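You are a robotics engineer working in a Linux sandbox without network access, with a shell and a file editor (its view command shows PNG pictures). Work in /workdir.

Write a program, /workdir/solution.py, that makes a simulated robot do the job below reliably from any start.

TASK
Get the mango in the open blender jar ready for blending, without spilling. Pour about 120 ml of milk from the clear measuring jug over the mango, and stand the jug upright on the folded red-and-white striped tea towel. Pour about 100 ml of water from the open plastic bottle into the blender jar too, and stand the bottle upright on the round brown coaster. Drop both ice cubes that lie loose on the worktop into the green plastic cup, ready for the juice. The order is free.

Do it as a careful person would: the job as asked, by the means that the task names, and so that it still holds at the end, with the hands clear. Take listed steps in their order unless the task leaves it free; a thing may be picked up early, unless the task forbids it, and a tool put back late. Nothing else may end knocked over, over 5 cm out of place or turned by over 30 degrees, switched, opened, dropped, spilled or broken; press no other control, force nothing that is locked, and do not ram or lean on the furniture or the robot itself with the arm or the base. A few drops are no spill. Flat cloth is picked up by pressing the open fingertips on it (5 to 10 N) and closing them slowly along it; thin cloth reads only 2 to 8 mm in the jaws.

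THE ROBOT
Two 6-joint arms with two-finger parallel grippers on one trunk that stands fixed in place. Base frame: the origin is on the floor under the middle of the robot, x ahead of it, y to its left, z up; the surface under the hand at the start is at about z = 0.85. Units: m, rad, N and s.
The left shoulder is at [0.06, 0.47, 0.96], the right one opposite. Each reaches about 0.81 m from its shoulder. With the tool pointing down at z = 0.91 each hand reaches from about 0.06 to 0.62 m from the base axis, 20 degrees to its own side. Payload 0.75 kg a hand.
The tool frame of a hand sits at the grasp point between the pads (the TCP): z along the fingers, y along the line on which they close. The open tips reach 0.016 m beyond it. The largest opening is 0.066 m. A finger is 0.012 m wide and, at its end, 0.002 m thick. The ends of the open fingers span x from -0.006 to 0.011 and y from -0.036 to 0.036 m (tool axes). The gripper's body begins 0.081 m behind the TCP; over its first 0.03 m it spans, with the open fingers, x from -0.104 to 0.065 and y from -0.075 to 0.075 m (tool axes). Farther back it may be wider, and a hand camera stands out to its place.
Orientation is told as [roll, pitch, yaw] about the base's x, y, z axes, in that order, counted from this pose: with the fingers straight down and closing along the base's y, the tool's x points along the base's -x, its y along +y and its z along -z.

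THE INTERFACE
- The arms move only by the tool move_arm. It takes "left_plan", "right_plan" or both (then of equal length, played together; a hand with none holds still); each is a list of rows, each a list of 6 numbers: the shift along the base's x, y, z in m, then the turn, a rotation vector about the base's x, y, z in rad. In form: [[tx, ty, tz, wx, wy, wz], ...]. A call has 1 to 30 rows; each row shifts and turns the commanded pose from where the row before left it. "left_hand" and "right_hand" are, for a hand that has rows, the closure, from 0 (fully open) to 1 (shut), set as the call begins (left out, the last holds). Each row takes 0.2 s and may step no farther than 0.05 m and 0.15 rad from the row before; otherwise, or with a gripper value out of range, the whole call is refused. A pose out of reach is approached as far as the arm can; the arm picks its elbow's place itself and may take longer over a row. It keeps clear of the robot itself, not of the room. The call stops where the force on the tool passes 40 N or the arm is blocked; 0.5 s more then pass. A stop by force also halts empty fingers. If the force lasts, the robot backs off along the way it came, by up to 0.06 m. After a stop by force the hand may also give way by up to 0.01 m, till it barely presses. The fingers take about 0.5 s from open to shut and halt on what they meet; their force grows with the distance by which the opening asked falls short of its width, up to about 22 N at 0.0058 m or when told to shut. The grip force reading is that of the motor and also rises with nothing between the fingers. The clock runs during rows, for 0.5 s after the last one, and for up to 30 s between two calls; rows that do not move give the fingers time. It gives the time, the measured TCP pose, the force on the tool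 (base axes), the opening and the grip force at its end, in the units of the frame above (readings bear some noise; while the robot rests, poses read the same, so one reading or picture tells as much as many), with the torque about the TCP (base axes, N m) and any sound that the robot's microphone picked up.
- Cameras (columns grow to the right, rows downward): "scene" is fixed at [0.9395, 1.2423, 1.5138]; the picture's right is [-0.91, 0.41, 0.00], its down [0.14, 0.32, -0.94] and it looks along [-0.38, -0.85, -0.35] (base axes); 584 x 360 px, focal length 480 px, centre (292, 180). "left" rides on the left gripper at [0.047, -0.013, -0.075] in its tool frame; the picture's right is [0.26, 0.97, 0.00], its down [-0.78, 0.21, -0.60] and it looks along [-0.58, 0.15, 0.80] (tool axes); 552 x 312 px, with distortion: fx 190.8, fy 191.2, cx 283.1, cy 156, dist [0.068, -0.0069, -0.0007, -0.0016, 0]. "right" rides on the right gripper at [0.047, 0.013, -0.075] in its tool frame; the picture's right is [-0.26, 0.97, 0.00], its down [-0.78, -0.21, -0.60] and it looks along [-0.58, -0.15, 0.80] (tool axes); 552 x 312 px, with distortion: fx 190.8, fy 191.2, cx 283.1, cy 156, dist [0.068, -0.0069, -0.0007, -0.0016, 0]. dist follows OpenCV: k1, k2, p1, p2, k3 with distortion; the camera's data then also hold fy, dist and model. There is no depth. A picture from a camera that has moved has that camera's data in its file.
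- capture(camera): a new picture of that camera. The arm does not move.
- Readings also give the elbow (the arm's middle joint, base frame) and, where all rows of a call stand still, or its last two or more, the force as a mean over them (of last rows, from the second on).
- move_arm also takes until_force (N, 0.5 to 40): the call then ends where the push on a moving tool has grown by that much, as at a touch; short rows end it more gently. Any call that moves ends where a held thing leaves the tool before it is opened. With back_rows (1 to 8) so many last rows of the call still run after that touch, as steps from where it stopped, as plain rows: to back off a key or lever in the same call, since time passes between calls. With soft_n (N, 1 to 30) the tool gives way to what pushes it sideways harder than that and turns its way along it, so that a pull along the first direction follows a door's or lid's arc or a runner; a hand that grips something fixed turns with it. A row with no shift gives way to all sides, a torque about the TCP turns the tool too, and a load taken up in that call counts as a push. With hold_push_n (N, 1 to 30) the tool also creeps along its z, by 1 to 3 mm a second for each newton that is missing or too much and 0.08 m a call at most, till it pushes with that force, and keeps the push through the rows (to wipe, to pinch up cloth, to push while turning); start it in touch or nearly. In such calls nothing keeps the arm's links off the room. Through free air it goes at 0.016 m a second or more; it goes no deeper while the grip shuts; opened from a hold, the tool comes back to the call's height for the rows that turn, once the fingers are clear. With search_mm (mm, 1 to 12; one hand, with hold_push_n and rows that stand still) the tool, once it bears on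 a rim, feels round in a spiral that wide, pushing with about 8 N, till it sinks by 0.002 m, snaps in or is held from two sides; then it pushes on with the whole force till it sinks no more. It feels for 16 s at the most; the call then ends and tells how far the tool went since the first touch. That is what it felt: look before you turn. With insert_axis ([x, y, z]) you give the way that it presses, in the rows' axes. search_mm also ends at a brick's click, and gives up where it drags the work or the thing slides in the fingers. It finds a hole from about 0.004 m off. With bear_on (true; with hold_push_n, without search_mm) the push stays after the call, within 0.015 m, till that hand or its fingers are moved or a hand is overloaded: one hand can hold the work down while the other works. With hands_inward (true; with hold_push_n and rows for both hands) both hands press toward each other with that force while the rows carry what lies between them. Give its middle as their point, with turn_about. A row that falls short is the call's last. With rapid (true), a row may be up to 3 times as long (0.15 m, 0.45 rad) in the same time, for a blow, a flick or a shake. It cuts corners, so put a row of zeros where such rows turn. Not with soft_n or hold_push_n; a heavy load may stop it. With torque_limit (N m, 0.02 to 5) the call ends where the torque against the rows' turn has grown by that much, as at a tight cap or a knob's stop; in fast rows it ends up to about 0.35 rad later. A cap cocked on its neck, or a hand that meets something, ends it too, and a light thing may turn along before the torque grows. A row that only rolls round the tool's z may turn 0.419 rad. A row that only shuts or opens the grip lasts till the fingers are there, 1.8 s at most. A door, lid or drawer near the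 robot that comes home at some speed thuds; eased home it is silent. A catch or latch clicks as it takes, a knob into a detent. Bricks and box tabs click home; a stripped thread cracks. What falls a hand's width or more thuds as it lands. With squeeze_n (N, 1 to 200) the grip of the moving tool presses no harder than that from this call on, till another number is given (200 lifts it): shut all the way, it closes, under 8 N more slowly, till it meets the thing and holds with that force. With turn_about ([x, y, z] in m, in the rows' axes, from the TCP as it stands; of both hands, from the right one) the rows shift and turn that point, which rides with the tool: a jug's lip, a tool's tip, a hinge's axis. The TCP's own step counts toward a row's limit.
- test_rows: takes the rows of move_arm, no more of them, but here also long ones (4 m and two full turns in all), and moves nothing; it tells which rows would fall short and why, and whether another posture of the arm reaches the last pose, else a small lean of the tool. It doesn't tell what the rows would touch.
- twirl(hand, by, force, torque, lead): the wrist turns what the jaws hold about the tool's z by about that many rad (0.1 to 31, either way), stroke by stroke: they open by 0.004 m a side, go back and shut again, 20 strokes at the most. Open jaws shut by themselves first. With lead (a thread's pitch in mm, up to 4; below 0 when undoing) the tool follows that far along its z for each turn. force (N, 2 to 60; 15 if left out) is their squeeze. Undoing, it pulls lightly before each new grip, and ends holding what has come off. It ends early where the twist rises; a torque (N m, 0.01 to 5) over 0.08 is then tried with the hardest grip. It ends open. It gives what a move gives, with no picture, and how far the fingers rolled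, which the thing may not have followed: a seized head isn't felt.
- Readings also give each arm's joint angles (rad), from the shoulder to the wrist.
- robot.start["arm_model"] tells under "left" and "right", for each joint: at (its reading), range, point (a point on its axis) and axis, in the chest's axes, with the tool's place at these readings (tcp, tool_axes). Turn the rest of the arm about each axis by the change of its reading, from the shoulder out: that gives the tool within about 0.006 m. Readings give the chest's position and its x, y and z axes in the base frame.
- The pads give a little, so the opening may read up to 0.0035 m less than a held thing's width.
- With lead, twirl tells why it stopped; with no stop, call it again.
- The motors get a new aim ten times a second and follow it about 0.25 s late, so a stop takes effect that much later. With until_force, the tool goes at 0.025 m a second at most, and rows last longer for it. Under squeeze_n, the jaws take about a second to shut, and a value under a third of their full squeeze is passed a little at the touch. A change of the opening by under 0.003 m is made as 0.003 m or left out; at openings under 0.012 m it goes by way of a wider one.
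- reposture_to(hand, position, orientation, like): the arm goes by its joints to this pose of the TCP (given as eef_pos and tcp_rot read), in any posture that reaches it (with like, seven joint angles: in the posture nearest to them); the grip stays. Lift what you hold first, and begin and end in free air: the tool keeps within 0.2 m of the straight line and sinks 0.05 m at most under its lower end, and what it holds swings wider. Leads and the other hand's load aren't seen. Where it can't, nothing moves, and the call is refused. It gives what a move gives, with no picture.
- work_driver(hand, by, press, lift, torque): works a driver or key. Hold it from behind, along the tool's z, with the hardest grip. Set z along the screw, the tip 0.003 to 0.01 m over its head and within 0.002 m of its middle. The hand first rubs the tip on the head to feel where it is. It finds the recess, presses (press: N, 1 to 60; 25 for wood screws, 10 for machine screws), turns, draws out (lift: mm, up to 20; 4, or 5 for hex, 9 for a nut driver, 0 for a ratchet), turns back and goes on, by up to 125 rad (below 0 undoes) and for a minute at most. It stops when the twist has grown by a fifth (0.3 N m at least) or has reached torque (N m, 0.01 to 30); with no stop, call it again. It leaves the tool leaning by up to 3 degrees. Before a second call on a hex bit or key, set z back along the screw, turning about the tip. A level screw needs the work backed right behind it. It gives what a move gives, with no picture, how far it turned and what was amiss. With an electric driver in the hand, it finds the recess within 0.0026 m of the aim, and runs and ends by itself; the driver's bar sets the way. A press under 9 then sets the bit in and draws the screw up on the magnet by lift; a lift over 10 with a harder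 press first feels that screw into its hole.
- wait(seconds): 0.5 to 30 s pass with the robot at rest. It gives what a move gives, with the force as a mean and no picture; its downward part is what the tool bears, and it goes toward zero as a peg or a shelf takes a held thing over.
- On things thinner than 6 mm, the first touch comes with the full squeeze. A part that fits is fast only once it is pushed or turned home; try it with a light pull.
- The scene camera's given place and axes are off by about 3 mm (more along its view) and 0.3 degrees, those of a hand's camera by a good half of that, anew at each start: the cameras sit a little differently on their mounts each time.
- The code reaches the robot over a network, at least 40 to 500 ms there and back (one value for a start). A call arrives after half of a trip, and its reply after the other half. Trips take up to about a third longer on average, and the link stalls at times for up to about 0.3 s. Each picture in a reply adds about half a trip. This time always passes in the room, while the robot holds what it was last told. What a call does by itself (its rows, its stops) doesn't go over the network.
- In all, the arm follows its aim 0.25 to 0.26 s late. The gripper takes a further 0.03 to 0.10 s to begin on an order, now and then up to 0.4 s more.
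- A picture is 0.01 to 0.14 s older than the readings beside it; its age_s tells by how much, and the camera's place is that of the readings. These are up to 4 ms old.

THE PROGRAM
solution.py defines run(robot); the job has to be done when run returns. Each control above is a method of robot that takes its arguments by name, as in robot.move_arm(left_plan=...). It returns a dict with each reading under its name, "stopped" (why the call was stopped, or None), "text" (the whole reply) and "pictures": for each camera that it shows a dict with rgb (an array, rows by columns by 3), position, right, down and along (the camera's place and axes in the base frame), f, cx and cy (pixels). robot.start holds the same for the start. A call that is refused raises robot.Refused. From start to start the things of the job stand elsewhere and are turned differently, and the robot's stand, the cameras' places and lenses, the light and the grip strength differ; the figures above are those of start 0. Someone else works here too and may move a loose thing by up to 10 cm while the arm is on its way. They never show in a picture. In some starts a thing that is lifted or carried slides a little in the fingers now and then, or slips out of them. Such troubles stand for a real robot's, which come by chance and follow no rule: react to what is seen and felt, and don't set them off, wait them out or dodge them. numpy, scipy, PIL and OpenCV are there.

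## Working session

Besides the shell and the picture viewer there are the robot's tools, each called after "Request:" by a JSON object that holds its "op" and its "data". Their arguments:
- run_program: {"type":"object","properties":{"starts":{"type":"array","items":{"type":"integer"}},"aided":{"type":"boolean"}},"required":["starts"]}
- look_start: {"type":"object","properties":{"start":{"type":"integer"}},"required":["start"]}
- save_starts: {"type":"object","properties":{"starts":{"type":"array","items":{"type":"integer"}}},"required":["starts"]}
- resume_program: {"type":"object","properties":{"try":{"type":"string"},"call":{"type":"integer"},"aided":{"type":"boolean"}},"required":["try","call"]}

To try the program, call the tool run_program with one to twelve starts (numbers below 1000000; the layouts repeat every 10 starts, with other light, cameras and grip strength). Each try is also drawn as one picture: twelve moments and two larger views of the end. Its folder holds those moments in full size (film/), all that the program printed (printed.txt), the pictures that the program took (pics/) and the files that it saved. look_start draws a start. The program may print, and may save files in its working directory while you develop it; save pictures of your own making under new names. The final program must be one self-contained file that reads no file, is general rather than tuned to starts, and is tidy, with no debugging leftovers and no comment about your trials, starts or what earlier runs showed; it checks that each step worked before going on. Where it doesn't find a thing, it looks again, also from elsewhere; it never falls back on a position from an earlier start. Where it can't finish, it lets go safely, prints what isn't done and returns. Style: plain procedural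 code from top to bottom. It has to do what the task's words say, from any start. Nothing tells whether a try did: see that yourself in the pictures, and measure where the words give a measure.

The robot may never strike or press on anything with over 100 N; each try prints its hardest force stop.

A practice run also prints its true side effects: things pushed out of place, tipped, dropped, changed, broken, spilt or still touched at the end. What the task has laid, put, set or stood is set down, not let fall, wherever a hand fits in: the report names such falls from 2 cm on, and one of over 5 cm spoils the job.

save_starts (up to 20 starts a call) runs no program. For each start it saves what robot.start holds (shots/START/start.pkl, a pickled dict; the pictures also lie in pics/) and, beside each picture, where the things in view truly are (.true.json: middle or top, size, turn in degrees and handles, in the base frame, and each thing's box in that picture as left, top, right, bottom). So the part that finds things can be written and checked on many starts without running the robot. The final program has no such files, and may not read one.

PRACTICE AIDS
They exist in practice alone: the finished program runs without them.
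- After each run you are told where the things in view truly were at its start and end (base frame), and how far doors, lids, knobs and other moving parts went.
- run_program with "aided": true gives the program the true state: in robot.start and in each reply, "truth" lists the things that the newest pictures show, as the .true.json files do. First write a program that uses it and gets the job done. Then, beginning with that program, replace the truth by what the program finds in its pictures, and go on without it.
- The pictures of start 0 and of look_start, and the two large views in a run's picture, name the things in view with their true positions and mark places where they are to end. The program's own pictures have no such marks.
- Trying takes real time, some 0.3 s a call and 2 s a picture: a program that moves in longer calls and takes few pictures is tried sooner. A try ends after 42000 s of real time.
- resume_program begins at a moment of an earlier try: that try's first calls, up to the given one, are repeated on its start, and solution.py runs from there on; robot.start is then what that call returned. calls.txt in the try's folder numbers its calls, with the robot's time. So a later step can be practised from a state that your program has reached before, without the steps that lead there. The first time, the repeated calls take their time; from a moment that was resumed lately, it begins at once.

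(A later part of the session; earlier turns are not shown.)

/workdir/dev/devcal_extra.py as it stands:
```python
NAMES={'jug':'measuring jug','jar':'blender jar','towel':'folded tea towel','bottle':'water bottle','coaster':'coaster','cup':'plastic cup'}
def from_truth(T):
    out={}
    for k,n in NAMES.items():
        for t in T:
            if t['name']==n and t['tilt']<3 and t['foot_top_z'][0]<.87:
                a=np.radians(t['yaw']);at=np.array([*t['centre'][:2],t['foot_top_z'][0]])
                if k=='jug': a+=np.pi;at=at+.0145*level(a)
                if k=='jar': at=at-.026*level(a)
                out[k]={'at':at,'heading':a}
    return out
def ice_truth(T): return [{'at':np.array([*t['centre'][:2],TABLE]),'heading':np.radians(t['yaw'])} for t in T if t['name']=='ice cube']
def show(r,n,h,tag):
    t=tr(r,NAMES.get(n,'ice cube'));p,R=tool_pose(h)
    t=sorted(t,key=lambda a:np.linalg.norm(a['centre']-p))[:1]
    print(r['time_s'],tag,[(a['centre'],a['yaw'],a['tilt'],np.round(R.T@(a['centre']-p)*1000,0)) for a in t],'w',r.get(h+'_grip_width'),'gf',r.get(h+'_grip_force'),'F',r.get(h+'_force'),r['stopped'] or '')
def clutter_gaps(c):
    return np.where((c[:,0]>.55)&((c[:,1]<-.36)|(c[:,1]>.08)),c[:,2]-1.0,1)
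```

```bash
cd /workdir; sed -e 's/array//g' runs/015_start7/printed.txt | cut -c1-150 | head -75
```

```text
bottle grasp 0.0932039422164056 0.062497595185186376 [ 0.2411  0.1909  2.3464 -1.5815 -1.1495  0.6493]
18.2 at [([0.34, 0.222, 0.956], -134.0, 0, ([-23.,   1., -17.]))] w 0.066 gf 0.0 F [2.6, -0.2, 5.3] 
20.5 grip [([0.342, 0.222, 0.956], -134.0, 0, ([-23.,   4., -17.]))] w 0.0565 gf 32.7 F [-2.1, -2.8, 4.6] 
23.4 lift [([0.342, 0.223, 0.989], -133.0, 3, ([-23.,   4., -17.]))] w 0.0565 gf 32.5 F [0.7, -1.0, -13.8] 
pour [290.      43.8226] 0.42562405792062885 0.02127068040369104 [ 0.9627  0.3742  1.204  -1.224   1.3854  1.3209] [ 0.9747  0.4873  1.2815 -1.5645  1
watch 1.8216701363859513 0.03924300407612218 [ 0.3916 -0.0279  1.021 ] [ 1.1089  0.2208  1.8113  1.6613 -0.5259 -1.4004]
44.1 tilt [([0.49, 0.162, 1.127], 12.0, 83, ([-22.,   1., -18.]))] w 0.0561 gf 31.5 F [2.6, -3.9, -5.1] 
49.6 83.0 84.10 [([0.489, 0.165, 1.13], 13.0, 84, ([-22.,   2., -18.]))] w 0.0561 gf 31.4 F [10.6, -16.2, -4.8] 
55.2 84.0 84.08 [([0.488, 0.168, 1.137], 13.0, 84, ([-22.,   2., -18.]))] w 0.0561 gf 31.4 F [11.3, -16.4, -3.9] 
60.8 85.0 84.81 [([0.487, 0.169, 1.136], 14.0, 85, ([-22.,   2., -18.]))] w 0.0561 gf 31.3 F [9.5, -12.1, -4.7] 
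66.3 86.0 85.81 [([0.487, 0.169, 1.137], 15.0, 86, ([-22.,   2., -18.]))] w 0.0561 gf 31.5 F [7.7, -8.8, -4.7] 
71.9 87.0 86.63 [([0.486, 0.168, 1.135], 16.0, 86, ([-22.,   2., -18.]))] w 0.0561 gf 31.3 F [9.8, -16.6, -2.5] 
77.6 88.0 88.18 [([0.486, 0.167, 1.138], 17.0, 88, ([-22.,   2., -18.]))] w 0.0561 gf 30.8 F [4.0, -3.5, -4.7] 
83.0 89.0 88.68 [([0.486, 0.167, 1.139], 17.0, 89, ([-22.,   2., -18.]))] w 0.0561 gf 30.9 F [-0.7, 0.4, -5.1] 
88.8 90.0 89.51 [([0.486, 0.167, 1.14], 18.0, 89, ([-22.,   2., -18.]))] w 0.056 gf 31.0 F [0.6, -2.4, -4.2] 
94.6 91.0 90.95 [([0.486, 0.168, 1.142], 19.0, 91, ([-21.,   2., -18.]))] w 0.056 gf 30.8 F [-6.1, 11.0, -6.1] 
100.2 92.0 91.64 [([0.486, 0.167, 1.144], 20.0, 91, ([-22.,   2., -18.]))] w 0.056 gf 30.9 F [-8.4, 10.2, -6.0] 
106.1 93.0 92.59 [([0.486, 0.167, 1.146], 21.0, 92, ([-21.,   2., -18.]))] w 0.056 gf 31.2 F [-5.1, 7.4, -3.0] 
111.9 94.0 94.24 [([0.487, 0.166, 1.146], 22.0, 94, ([-22.,   2., -18.]))] w 0.0559 gf 30.6 F [-8.6, 10.9, -3.5] 
117.3 95.0 94.85 [([0.487, 0.166, 1.148], 23.0, 95, ([-21.,   3., -18.]))] w 0.0559 gf 30.9 F [-8.3, 11.8, -1.3] 
123.0 96.0 95.91 [([0.488, 0.165, 1.149], 24.0, 96, ([-21.,   3., -18.]))] w 0.0559 gf 30.2 F [-10.6, 15.2, -3.8] 
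128.5 97.0 97.05 [([0.488, 0.164, 1.15], 25.0, 97, ([-22.,   2., -18.]))] w 0.0558 gf 30.9 F [-9.5, 17.3, -2.3] 
134.1 98.0 98.07 [([0.488, 0.164, 1.15], 26.0, 98, ([-21.,   3., -18.]))] w 0.0558 gf 30.7 F [2.7, -5.5, 3.6] 
139.7 99.0 99.23 [([0.488, 0.164, 1.149], 27.0, 99, ([-21.,   1., -18.]))] w 0.0558 gf 29.9 F [-1.9, 2.7, -0.6] 
151.4 back [([0.484, 0.143, 1.161], -17.0, 14, ([-20.,  -1., -30.]))] w 0.0534 gf 29.3 F [0.5, -4.2, -7.0] 
place 0.090878392099173 0.03599999999999989 [-0.3342  0.0114  2.2735 -1.7625 -1.254   0.9036]
176.5 down 19.2 [([0.405, 0.422, 0.982], -103.0, 3, ([-17.,   2., -36.]))] w 0.052 gf 32.1 F [-0.3, 1.7, 3.8] 
177.7 down 16.1 [([0.405, 0.422, 0.978], -103.0, 3, ([-16.,   1., -36.]))] w 0.052 gf 31.7 F [0.4, 1.8, 5.6] 
179.0 down 12.7 [([0.405, 0.421, 0.975], -104.0, 3, ([-17.,   1., -35.]))] w 0.052 gf 32.2 F [1.7, 0.9, 4.6] 
180.3 down 8.1 [([0.404, 0.421, 0.97], -104.0, 3, ([-16.,   2., -35.]))] w 0.052 gf 31.6 F [1.8, 0.8, 4.9] 
181.6 down 4.4 [([0.405, 0.421, 0.966], -103.0, 3, ([-16.,   2., -35.]))] w 0.052 gf 31.5 F [1.0, 0.9, 5.3] 
182.9 down 1.5 [([0.404, 0.421, 0.964], -103.0, 3, ([-17.,   2., -36.]))] w 0.052 gf 31.7 F [1.4, 2.2, 5.2] 
184.2 down 1.3 [([0.405, 0.421, 0.964], -103.0, 3, ([-17.,   1., -35.]))] w 0.052 gf 31.8 F [-0.4, 0.0, 11.1] 
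185.5 down 1.0 [([0.408, 0.42, 0.963], -102.0, 2, ([-17.,   2., -34.]))] w 0.052 gf 31.6 F [-2.3, -1.9, 17.5] 
186.7 down 1.0 [([0.408, 0.419, 0.963], -102.0, 1, ([-18.,   1., -34.]))] w 0.052 gf 31.3 F [-1.8, -3.5, 22.2] 
189.4 open [([0.411, 0.419, 0.962], -102.0, 0, ([-17.,   3., -32.]))] w 0.0659 gf 0.0 F [-1.4, -0.3, 0.5] 
192.1 away [([0.405, 0.426, 0.962], -83.0, 0, ([-35.,   4.,  13.]))] w 0.066 gf 0.2 F [4.2, 0.1, -9.4] 
jug grasp 0.4039962677556076 0.07149759518518606 [ 1.1176 -0.0008  2.5859  0.6096 -0.7322 -0.3276]
215.1 at [([0.352, -0.216, 0.922], 130.0, 0, ([ 14., -82.,   5.]))] w 0.038 gf 0.1 F [-5.1, -10.8, 6.3] 
217.3 grip [([0.352, -0.216, 0.923], 130.0, 0, ([ 12., -82.,   5.]))] w 0.0086 gf 33.2 F [-3.4, -9.7, 2.1] 
220.4 lift [([0.353, -0.217, 0.95], 130.0, 5, ([ 18., -81.,   8.]))] w 0.0086 gf 32.8 F [0.2, 0.9, -17.1] 
pour [340.  20.] 1.4081063118838961 0.017269884023449755 [ 1.0002  0.2467  1.4741  1.2962  0.6219 -1.2664] [ 0.6654  0.4805  1.1127  2.006   0.9638 -0
watch 1.6507710001589135 0.026840180224472564 [0.4926 0.1549 1.0138] [ 0.3735  0.247   1.7997 -1.723  -0.757   1.3291]
239.2 tilt [([0.404, 0.06, 1.146], -168.0, 57, ([ 21., -77.,  -2.]))] w 0.0062 gf 33.0 F [-16.4, -14.8, -9.0] 
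244.4 56.0 56.26 [([0.401, 0.06, 1.148], -166.0, 59, ([ 21., -76.,  -2.]))] w 0.0062 gf 33.4 F [4.7, 6.7, 2.9] 
250.3 58.0 57.95 [([0.4, 0.059, 1.148], -164.0, 60, ([ 20., -77.,  -2.]))] w 0.0062 gf 33.1 F [6.3, 7.0, 2.7] 
256.4 60.0 60.24 [([0.401, 0.056, 1.15], -162.0, 62, ([ 21., -76.,  -2.]))] w 0.0062 gf 32.9 F [-6.6, -4.7, -4.7] 
262.4 62.0 61.63 [([0.401, 0.055, 1.154], -161.0, 64, ([ 21., -76.,  -2.]))] w 0.0062 gf 32.8 F [-16.7, -14.6, -9.1] 
268.6 64.0 64.30 [([0.402, 0.056, 1.155], -158.0, 66, ([ 21., -77.,  -3.]))] w 0.0062 gf 33.0 F [-12.9, -11.3, -4.8] 
274.3 66.0 65.72 [([0.405, 0.056, 1.154], -156.0, 68, ([ 20., -78.,  -2.]))] w 0.0062 gf 32.3 F [-11.1, -8.4, -5.7] 
280.6 68.0 68.24 [([0.406, 0.055, 1.154], -153.0, 70, ([ 21., -77.,  -2.]))] w 0.0062 gf 33.1 F [-13.7, -10.7, -5.6] 
286.6 70.0 70.02 [([0.408, 0.055, 1.158], -149.0, 72, ([ 20., -77.,  -3.]))] w 0.0062 gf 33.5 F [-10.7, -8.3, -4.5] 
292.6 72.0 71.71 [([0.411, 0.053, 1.157], -147.0, 74, ([ 20., -77.,  -3.]))] w 0.0062 gf 33.4 F [-13.9, -10.9, -6.0] 
298.7 74.0 74.01 [([0.411, 0.053, 1.16], -143.0, 76, ([ 20., -77.,  -2.]))] w 0.0062 gf 33.2 F [-15.8, -12.3, -7.3] 
304.7 76.0 76.04 [([0.414, 0.053, 1.161], -138.0, 78, ([ 21., -76.,  -2.]))] w 0.006 gf 33.2 F [-17.5, -13.3, -7.3] 
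310.6 78.0 78.07 [([0.415, 0.053, 1.164], -134.0, 80, ([ 20., -76.,  -2.]))] w 0.006 gf 33.6 F [-8.5, -7.6, -3.4] 
316.6 80.0 79.91 [([0.418, 0.051, 1.166], -129.0, 82, ([ 21., -75.,  -1.]))] w 0.006 gf 32.8 F [-17.5, -13.6, -6.8] 
322.5 82.0 82.07 [([0.418, 0.05, 1.172], -124.0, 84, ([ 20., -75.,  -2.]))] w 0.006 gf 33.0 F [-17.3, -14.0, -8.1] 
328.5 84.0 83.91 [([0.423, 0.049, 1.175], -119.0, 86, ([ 21., -77.,  -2.]))] w 0.006 gf 33.2 F [-8.8, -8.3, -2.5] 
334.4 86.0 85.85 [([0.424, 0.049, 1.175], -114.0, 88, ([ 21., -77.,  -2.]))] w 0.006 gf 33.3 F [-18.0, -13.0, -7.0] 
346.3 back [([0.361, 0.079, 1.084], -178.0, 14, ([ 19., -80.,  -2.]))] w 0.006 gf 33.2 F [11.8, 15.2, -0.3] 
place 0.07875512671371365 0.04000000000000012 [ 0.3261  0.4278  1.6086 -1.5472 -0.6704  1.2484]
371.2 down 33.4 [([0.648, -0.214, 0.964], 150.0, 1, ([ 18., -83.,  -2.]))] w 0.006 gf 32.7 F [3.3, 0.9, 4.7] 
372.5 down 28.6 [([0.649, -0.214, 0.96], 150.0, 1, ([ 17., -83.,  -2.]))] w 0.006 gf 33.2 F [3.3, 1.0, 4.5] 
373.9 down 24.8 [([0.648, -0.214, 0.956], 150.0, 1, ([ 18., -83.,  -2.]))] w 0.006 gf 33.5 F [3.5, 0.8, 4.2] 
375.2 down 20.1 [([0.648, -0.215, 0.951], 150.0, 2, ([ 18., -83.,  -2.]))] w 0.006 gf 33.5 F [2.4, 0.3, 4.3] 
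376.5 down 16.3 [([0.648, -0.215, 0.947], 150.0, 1, ([ 18., -83.,  -2.]))] w 0.006 gf 33.0 F [2.4, 0.8, 3.4] 
377.8 down 12.4 [([0.648, -0.214, 0.943], 150.0, 1, ([ 18., -83.,  -2.]))] w 0.006 gf 32.5 F [2.8, 0.7, 4.8] 
379.1 down 9.8 [([0.649, -0.214, 0.941], 150.0, 1, ([ 18., -83.,  -2.]))] w 0.006 gf 32.7 F [3.0, 0.6, 5.0] 
380.3 down 7.2 [([0.648, -0.214, 0.94], 150.0, 1, ([ 17., -83.,  -2.]))] w 0.006 gf 33.4 F [3.0, 1.2, 5.6] 
381.6 down 5.7 [([0.649, -0.214, 0.939], 150.0, 0, ([ 17., -84.,  -2.]))] w 0.006 gf 32.9 F [-0.4, -1.1, 7.1] 
384.3 open [([0.649, -0.214, 0.939], 150.0, 0, ([ 17., -83.,  -2.]))] w 0.038 gf 0.1 F [1.9, 1.6, 0.9] 
386.9 away [([0.649, -0.214, 0.939], 150.0, 0, ([ -7., -86.,  48.]))] w 0.038 gf 0.1 F [17.1, 6.4, -6.5] 
ice 0 grasp 0.34668878718527707 0.0314019237886469 [ 0.8024  0.344   1.8752  0.5384  0.5266 -0.9568]
411.4 at [([0.359, 0.084, 0.861], 13.0, 0, ([2., 0., 8.]))] w 0.0449 gf 0.0 F [-8.5, 7.9, 4.1] 
```

View /workdir/runs/015_start7/film.png

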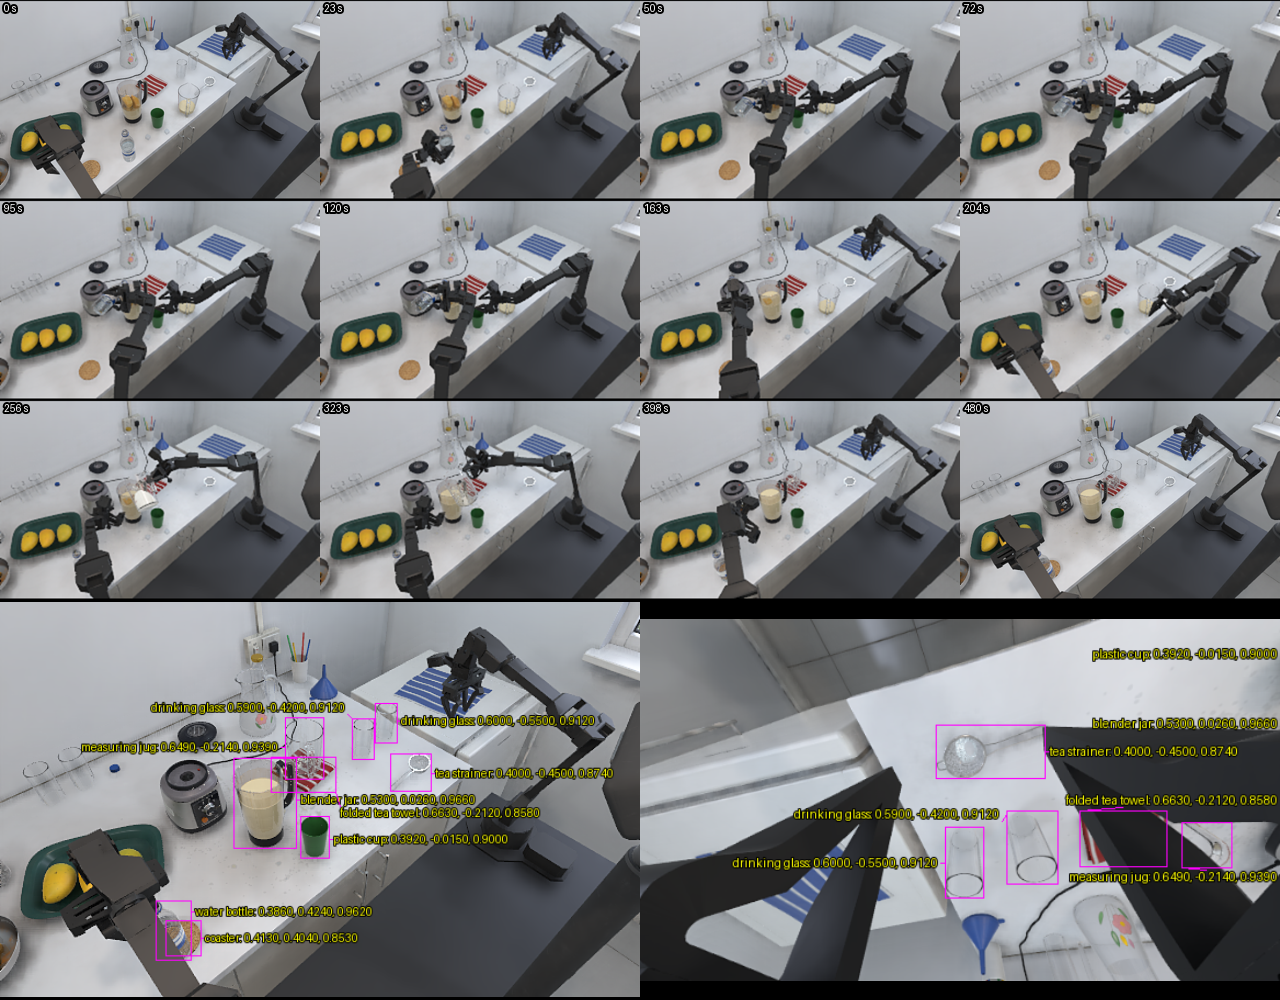

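```bash
cd /workdir; ls dev dev/src; wc -l dev/src/*; cat dev/mk.sh
```

```text
dev:
ba.py
cam.py
chk.py
devcal.py
devcal_extra.py
fake.py
kin.py
layouts.pkl
lib.py
mk.sh
mkcal.py
p1.py
p2.py
p3.py
p4.py
p5.py
p6.py
probe_cal.py
probe_survey.py
sfm.py
src
survey_def.py
t1.py
t2.py
t3.py
t_cal.py
tools_sheet.py

dev/src:
10_base.py
20_calib.py
25_plan.py
30_motion.py
60_options.py
  180 dev/src/10_base.py
  136 dev/src/20_calib.py
  180 dev/src/25_plan.py
   73 dev/src/30_motion.py
  121 dev/src/60_options.py
  690 total
#!/bin/bash
# mk.sh probe.py : dev program = src parts (without the main) + dev helpers + probe
cd /workdir/dev; cat $(ls src/*.py | grep -v 90_) devcal.py devcal_extra.py $1 > ../solution.py; python3 -m py_compile ../solution.py
```

```bash
cd /workdir/dev; cat src/10_base.py src/20_calib.py
```

```text
from itertools import product

import cv2
import numpy as np
from scipy import ndimage
from scipy.linalg import block_diag
from scipy.optimize import least_squares
from scipy.sparse.csgraph import dijkstra
from scipy.spatial.distance import cdist
from scipy.spatial.transform import Rotation

TABLE = 0.85
UP = np.array([0.0, 0.0, 1.0])
SIDE = {"left": -1, "right": 1}
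OTHER = {"left": "right", "right": "left"}
OPEN = 0.066
HAND_DOWN = np.diag([-1.0, 1.0, -1.0])
JOINT_LOW = np.array([-3.05, -1.81, 0.035, -3.05, -1.83, -3.05])
JOINT_HIGH = np.array([3.05, 1.22, 3.10, 3.05, 2.19, 3.05])
WRIST_TO_TCP = 0.1997

# What is known of each arm: its commanded pose, its joints, its camera's mount and their errors.
arms = {"left": {}, "right": {}}
# Where the things of the job stand: the middle of the foot and the heading of each.
things = {}

# Outlines as rows of height and radius.
JAR = np.array([[0, 0.049], [0.035, 0.050], [0.105, 0.056], [0.226, 0.0615]])
JUG = np.array([[0, 0.050], [0.145, 0.0595]])
BOTTLE = np.array([[0, 0.031], [0.135, 0.032], [0.165, 0.024], [0.19, 0.0135], [0.213, 0.0135]])
CUP = np.array([[0, 0.027], [0.1, 0.036]])


# ---------------------------------------------------------------- geometry and kinematics

def rot_y(a):
    c, s = np.cos(a), np.sin(a)
    return np.array([[c, 0, s], [0, 1.0, 0], [-s, 0, c]])


def rot_z(a):
    c, s = np.cos(a), np.sin(a)
    return np.array([[c, -s, 0], [s, c, 0], [0, 0, 1.0]])


def turn(vector):
    return cv2.Rodrigues(np.asarray(vector, float))[0]


def turn_vector(R):
    return Rotation.from_matrix(R).as_rotvec()


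def from_rpy(rpy):
    return Rotation.from_euler("xyz", rpy).as_matrix() @ HAND_DOWN


def to_rpy(R):
    return Rotation.from_matrix(R @ HAND_DOWN.T).as_euler("xyz")


def level(heading):
    return np.array([np.cos(heading), np.sin(heading), 0.0])


def heading_of(v):
    return np.arctan2(v[1], v[0])


def tool_axes(heading, pitch):
    """The tool's axes when it points this way, this far below the level, and closes on a level line."""
    return rot_z(heading) @ rot_y(pitch + np.pi / 2)


def unit(v):
    return v / np.linalg.norm(v, axis=-1, keepdims=True)


def wrap(a):
    return (a + np.pi) % (2 * np.pi) - np.pi


def shoulder(hand):
    return np.array([0.06, -0.47 * SIDE[hand], 0.96])


def forward(hand, q):
    """The TCP's position and axes, and the places of the elbow and the wrist."""
    s = SIDE[hand]
    waist = rot_z(s * q[0])
    elbow = shoulder(hand) + waist @ rot_y(q[1]) @ [0.06, 0, 0.3]
    forearm = waist @ rot_y(q[1] + q[2])
    wrist = elbow + 0.3 * forearm[:, 2]
    R = forearm @ rot_z(s * q[3]) @ rot_y(q[4]) @ rot_z(s * q[5])
    return wrist + WRIST_TO_TCP * R[:, 2], R, elbow, wrist


def solutions(hand, p, R):
    """The joints that put the TCP at this pose: one set for each bend of the wrist, or none if it is too far."""
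    s = SIDE[hand]
    d = p - WRIST_TO_TCP * R[:, 2] - shoulder(hand)
    upper, crank = np.hypot(0.06, 0.3), np.arctan2(0.06, 0.3)
    cosine = (d @ d - upper ** 2 - 0.09) / (0.6 * upper)
    if abs(cosine) > 1:
        return []
    bend = np.arccos(cosine)
    q0 = np.arctan2(d[1], d[0])
    q1 = np.arctan2(np.hypot(d[0], d[1]), d[2]) - np.arctan2(0.3 * np.sin(bend), upper + 0.3 * cosine) - crank
    M = (rot_z(q0) @ rot_y(q1 + bend + crank)).T @ R
    return [np.array([s * q0, q1, bend + crank, s * np.arctan2(g * M[1, 2], g * M[0, 2]),
                      g * np.arccos(np.clip(M[2, 2], -1, 1)), s * np.arctan2(g * M[2, 1], -g * M[2, 0])])
            for g in (1, -1)]


def inverse(hand, p, R, near):
    return min(solutions(hand, p, R), key=lambda q: np.abs(q - near).sum(), default=None)


def read_joints(reply, hand):
    return np.delete(reply[hand + "_joint angles"], 2)


# ---------------------------------------------------------------- cameras

def make_view(picture, hand=None):
    """A picture with its lens and its place. A hand's view also keeps the joint readings."""
    R = Rotation.from_matrix(np.array([picture[k] for k in ("right", "down", "along")]).T).as_matrix()
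    view = {"rgb": np.asarray(picture["rgb"]), "R": R, "t": np.array(picture["position"], float), "hand": hand,
            "K": np.array([[picture["f"], 0, picture["cx"]], [0, picture.get("fy", picture["f"]), picture["cy"]],
                           [0, 0, 1]]) - [[0, 0, 0.5], [0, 0, 0.5], [0, 0, 0]],
            "dist": np.array(picture.get("dist", np.zeros(5)), float)}
    if hand and "mount" in arms[hand]:
        offset, axes = arms[hand]["mount"]
        view["q"] = inverse(hand, view["t"] - R @ axes.T @ offset, R @ axes.T, arms[hand]["q"])
        view["R"], view["t"] = camera_pose(hand, view["q"], arms[hand]["error"])
    return view


def camera_pose(hand, q, error):
    """Where a hand's camera truly is; error holds six joint offsets and the mount's shift and turn."""
    p, R = forward(hand, q + error[:6])[:2]
    offset, axes = arms[hand]["mount"]
    return R @ turn(error[9:]) @ axes, p + R @ (offset + error[6:9])


def project(view, points):
    """Pixels of points; those beside or behind the camera land far outside the picture."""
    c = (np.asarray(points, float) - view["t"]) @ view["R"]
    ahead = c[..., 2] > 0.42 * np.linalg.norm(c, axis=-1)
    depth = np.where(ahead, c[..., 2], 1.0)
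    x, y = c[..., 0] / depth, c[..., 1] / depth
    k1, k2, p1, p2, k3 = view["dist"]
    r2 = x * x + y * y
    gain = 1 + r2 * (k1 + r2 * (k2 + r2 * k3))
    K = view["K"]
    u = K[0, 0] * (x * gain + 2 * p1 * x * y + p2 * (r2 + 2 * x * x)) + K[0, 2]
    v = K[1, 1] * (y * gain + p1 * (r2 + 2 * y * y) + 2 * p2 * x * y) + K[1, 2]
    return np.where(ahead[..., None], np.stack([u, v], -1), -1000.0)


def undistort(view, pixels):
    pixels = np.asarray(pixels, float).reshape(-1, 1, 2)
    flat = cv2.undistortPointsIter(pixels, view["K"], view["dist"], None, None, (3, 30, 1e-8)).reshape(-1, 2)
    return np.c_[flat, np.ones(len(flat))]


def at_height(view, pixels, z):
    """Where the rays through these pixels meet the level plane at height z."""
    rays = undistort(view, pixels) @ view["R"].T
    return view["t"] + rays * ((z - view["t"][2]) / np.minimum(rays[:, 2], -1e-3))[:, None]


def set_up_arm(start, hand):
    p, R = np.array(start[hand + "_eef_pos"]), from_rpy(start[hand + "_tcp_rot"])
    view = make_view(start["pictures"][hand])
    q = read_joints(start, hand)
    arms[hand].update(q=q, home=q, width=OPEN, load=None, error=np.zeros(12),
                      mount=(R.T @ (view["t"] - p), R.T @ view["R"]))


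# ---------------------------------------------------------------- finding the arms' errors

ERROR_SPREAD = np.tile(np.r_[np.radians([3, 1, 1, 4, 3, 3]), [0.0015] * 3, np.radians([0.2] * 3)], 2)


def finger_mask(views):
    """The pixels that the open fingers cover: dark in nearly all views of one hand."""
    grey = np.array([v["rgb"].mean(2) for v in views])
    grey /= np.percentile(grey, 85, axis=(1, 2), keepdims=True)
    dark = cv2.morphologyEx((np.percentile(grey, 70, axis=0) < 0.55).astype(np.uint8), cv2.MORPH_OPEN, np.ones((3, 3)))
    return dark > 0


def features(view):
    free = ~ndimage.binary_dilation(arms[view["hand"]]["fingers"], iterations=6)
    sift = cv2.SIFT_create(contrastThreshold=0.012, edgeThreshold=8, enable_precise_upscale=True)
    keys, codes = sift.detectAndCompute(cv2.cvtColor(view["rgb"], cv2.COLOR_RGB2GRAY), free.astype(np.uint8))
    small = np.array([k.size < 12 for k in keys])
    codes = codes[small]
    return undistort(view, np.array([k.pt for k in keys])[small]), np.sqrt(codes / codes.sum(1, keepdims=True))


def match_features(found):
    """Rows of view, view, feature, feature for mutual and distinct best matches."""
    rows = []
    for a in range(len(found)):
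        for b in range(a):
            alike = found[a][1] @ found[b][1].T
            i, j = np.arange(len(alike)), alike.argmax(1)
            second, best = np.sqrt(np.maximum(2 - 2 * np.sort(alike, 1)[:, -2:].T, 0))
            good = (alike.argmax(0)[j] == i) & (best < 0.8 * second)
            rows += [(a, b, m, n) for m, n in zip(i[good], j[good])]
    return np.array(rows)


def camera_poses(views, errors):
    poses = [camera_pose(v["hand"], v["q"], errors[:12] if v["hand"] == "left" else errors[12:]) for v in views]
    return np.array([R for R, _ in poses]), np.array([t for _, t in poses])


def ray_gaps(R, t, a, b, ray_a, ray_b):
    """By what angle matched rays miss each other."""
    u, v = unit(np.einsum("nij,nj->ni", R[a], ray_a)), unit(np.einsum("nij,nj->ni", R[b], ray_b))
    nu, nv = np.cross(t[b] - t[a], u), np.cross(t[b] - t[a], v)
    return (nu * v).sum(1) / np.sqrt((nu ** 2).sum(1) + (nv ** 2).sum(1) + 1e-12)


def make_tracks(found, matches, R, t, tolerance):
    """Chains matches into points in space; gives the points and rows of view, point, x, y."""
    groups = {}
    for a, b, i, j in matches:
        joined = groups.get((a, i), {(a, i)}) | groups.get((b, j), {(b, j)})
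        groups.update(dict.fromkeys(joined, joined))
    points, seen = [], []
    for group in {id(g): sorted(g) for g in groups.values()}.values():
        cams = np.array([a for a, _ in group])
        rays = np.array([found[a][0][i] for a, i in group])
        d = unit(np.einsum("nij,nj->ni", R[cams], rays))
        weight = np.ones(len(d))
        for _ in range(4):
            across = (np.eye(3) - d[:, :, None] * d[:, None]) * weight[:, None, None]
            point = np.linalg.solve(across.sum(0) + 1e-9 * np.eye(3), np.einsum("nij,nj->i", across, t[cams]))
            miss = np.linalg.norm(unit(point - t[cams]) - d, axis=1)
            weight = 1 / (1 + (miss / tolerance) ** 2)
        good = miss < tolerance
        if len(set(cams[good])) >= 2 and good.mean() > 0.6 and 0.1 < np.linalg.norm(point - t[cams[0]]) < 2.5:
            seen += [(a, len(points), ray[0], ray[1]) for a, ray in zip(cams[good], rays[good])]
            points.append(point)
    return np.array(points), np.array(seen)


def adjust_bundle(views, errors, points, seen, heights):
    """Refines the arms' errors together with the points; heights is NaN for a point at no known height."""
    cams, ids = seen[:, 0].astype(int), seen[:, 1].astype(int)
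    n, known = len(views), np.isfinite(heights)
    play = np.zeros((n, 6))
    play_spread = np.tile([0.0004] * 3 + [0.001] * 3, n)
    prior = np.diag(np.r_[ERROR_SPREAD, play_spread] ** -2.0)
    for _ in range(12):
        R, t = camera_poses(views, errors)
        moved = [camera_poses(views, errors + step) for step in 1e-5 * np.eye(24)]
        effect = np.array([np.c_[t2 - t, turn_vector(R2 @ R.transpose(0, 2, 1))].ravel() / 1e-5 for R2, t2 in moved])
        effect = np.c_[effect.T, np.eye(6 * n)]
        R, t = Rotation.from_rotvec(play[:, 3:]).as_matrix() @ R, t + play[:, :3]
        arm = points[ids] - t[cams]
        c = np.einsum("nji,nj->ni", R[cams], arm)
        miss = c[:, :2] / c[:, 2:] - seen[:, 2:]
        weight = 1 / (0.003 ** 2 + (miss ** 2).sum(1))
        lens = np.zeros((len(c), 2, 3))
        lens[:, 0, 0] = lens[:, 1, 1] = 1 / c[:, 2]
        lens[:, :, 2] = -c[:, :2] / c[:, 2:] ** 2
        by_point = lens @ R[cams].transpose(0, 2, 1)
        by_camera = np.concatenate([-by_point, np.cross(by_point, arm[:, None])], 2)
        both = np.concatenate([by_camera, by_point, miss[:, :, None]], 2)
        products = weight[:, None, None] * both.transpose(0, 2, 1) @ both
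        of_camera, of_point, mixed = np.zeros((n, 10, 10)), np.zeros((len(points), 10, 10)), np.zeros((n, len(points), 6, 3))
        np.add.at(of_camera, cams, products)
        np.add.at(of_point, ids, products)
        np.add.at(mixed, (cams, ids), products[:, :6, 6:9])
        above = points[known, 2] - heights[known]
        pull = 1 / (0.003 ** 2 + above ** 2)
        of_point[known, 8, 8] += pull
        of_point[known, 8, 9] += pull * above
        spread = np.linalg.inv(of_point[:, 6:9, 6:9] + np.eye(3))
        reduced = np.einsum("apij,pjk->aipk", mixed, spread).reshape(6 * n, -1)
        mixed = mixed.transpose(0, 2, 1, 3).reshape(6 * n, -1)
        normal = block_diag(*of_camera[:, :6, :6]) - reduced @ mixed.T
        slope = of_camera[:, :6, 9].ravel() - reduced @ of_point[:, 6:9, 9].ravel()
        step = -np.linalg.solve(effect.T @ normal @ effect + prior, effect.T @ slope + prior @ np.r_[errors, play.ravel()])
        errors, play = errors + step[:24], play + step[24:].reshape(n, 6)
        points = points - np.einsum("pij,pj->pi", spread, of_point[:, 6:9, 9] + (mixed.T @ effect @ step).reshape(-1, 3))
    return errors, points, np.linalg.norm(miss, axis=1)


def calibrate(views):
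    """Finds both arms' errors from features that their views share, and corrects the views' places."""
    for hand in arms:
        arms[hand]["fingers"] = finger_mask([v for v in views if v["hand"] == hand])
    found = [features(v) for v in views]
    matches = match_features(found)
    pairs = (matches[:, 0], matches[:, 1], np.array([found[a][0][i] for a, _, i, _ in matches]),
             np.array([found[b][0][j] for _, b, _, j in matches]))
    errors = np.zeros(24)
    for scale in (0.04, 0.015, 0.005):
        errors = least_squares(lambda e: np.r_[ray_gaps(*camera_poses(views, e), *pairs) / scale, e / ERROR_SPREAD],
                               errors, loss="cauchy", x_scale=ERROR_SPREAD, max_nfev=10).x
    for tolerance in (0.012, 0.006):
        R, t = camera_poses(views, errors)
        points, seen = make_tracks(found, matches[np.abs(ray_gaps(R, t, *pairs)) < tolerance], R, t, tolerance)
        errors, points, miss = adjust_bundle(views, errors, points, seen, known_heights(views, points, seen))
    arms["left"]["error"], arms["right"]["error"] = errors[:12], errors[12:]
    for view in views:
        view["R"], view["t"] = camera_pose(view["hand"], view["q"], arms[view["hand"]]["error"])
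    return points, seen, miss
```

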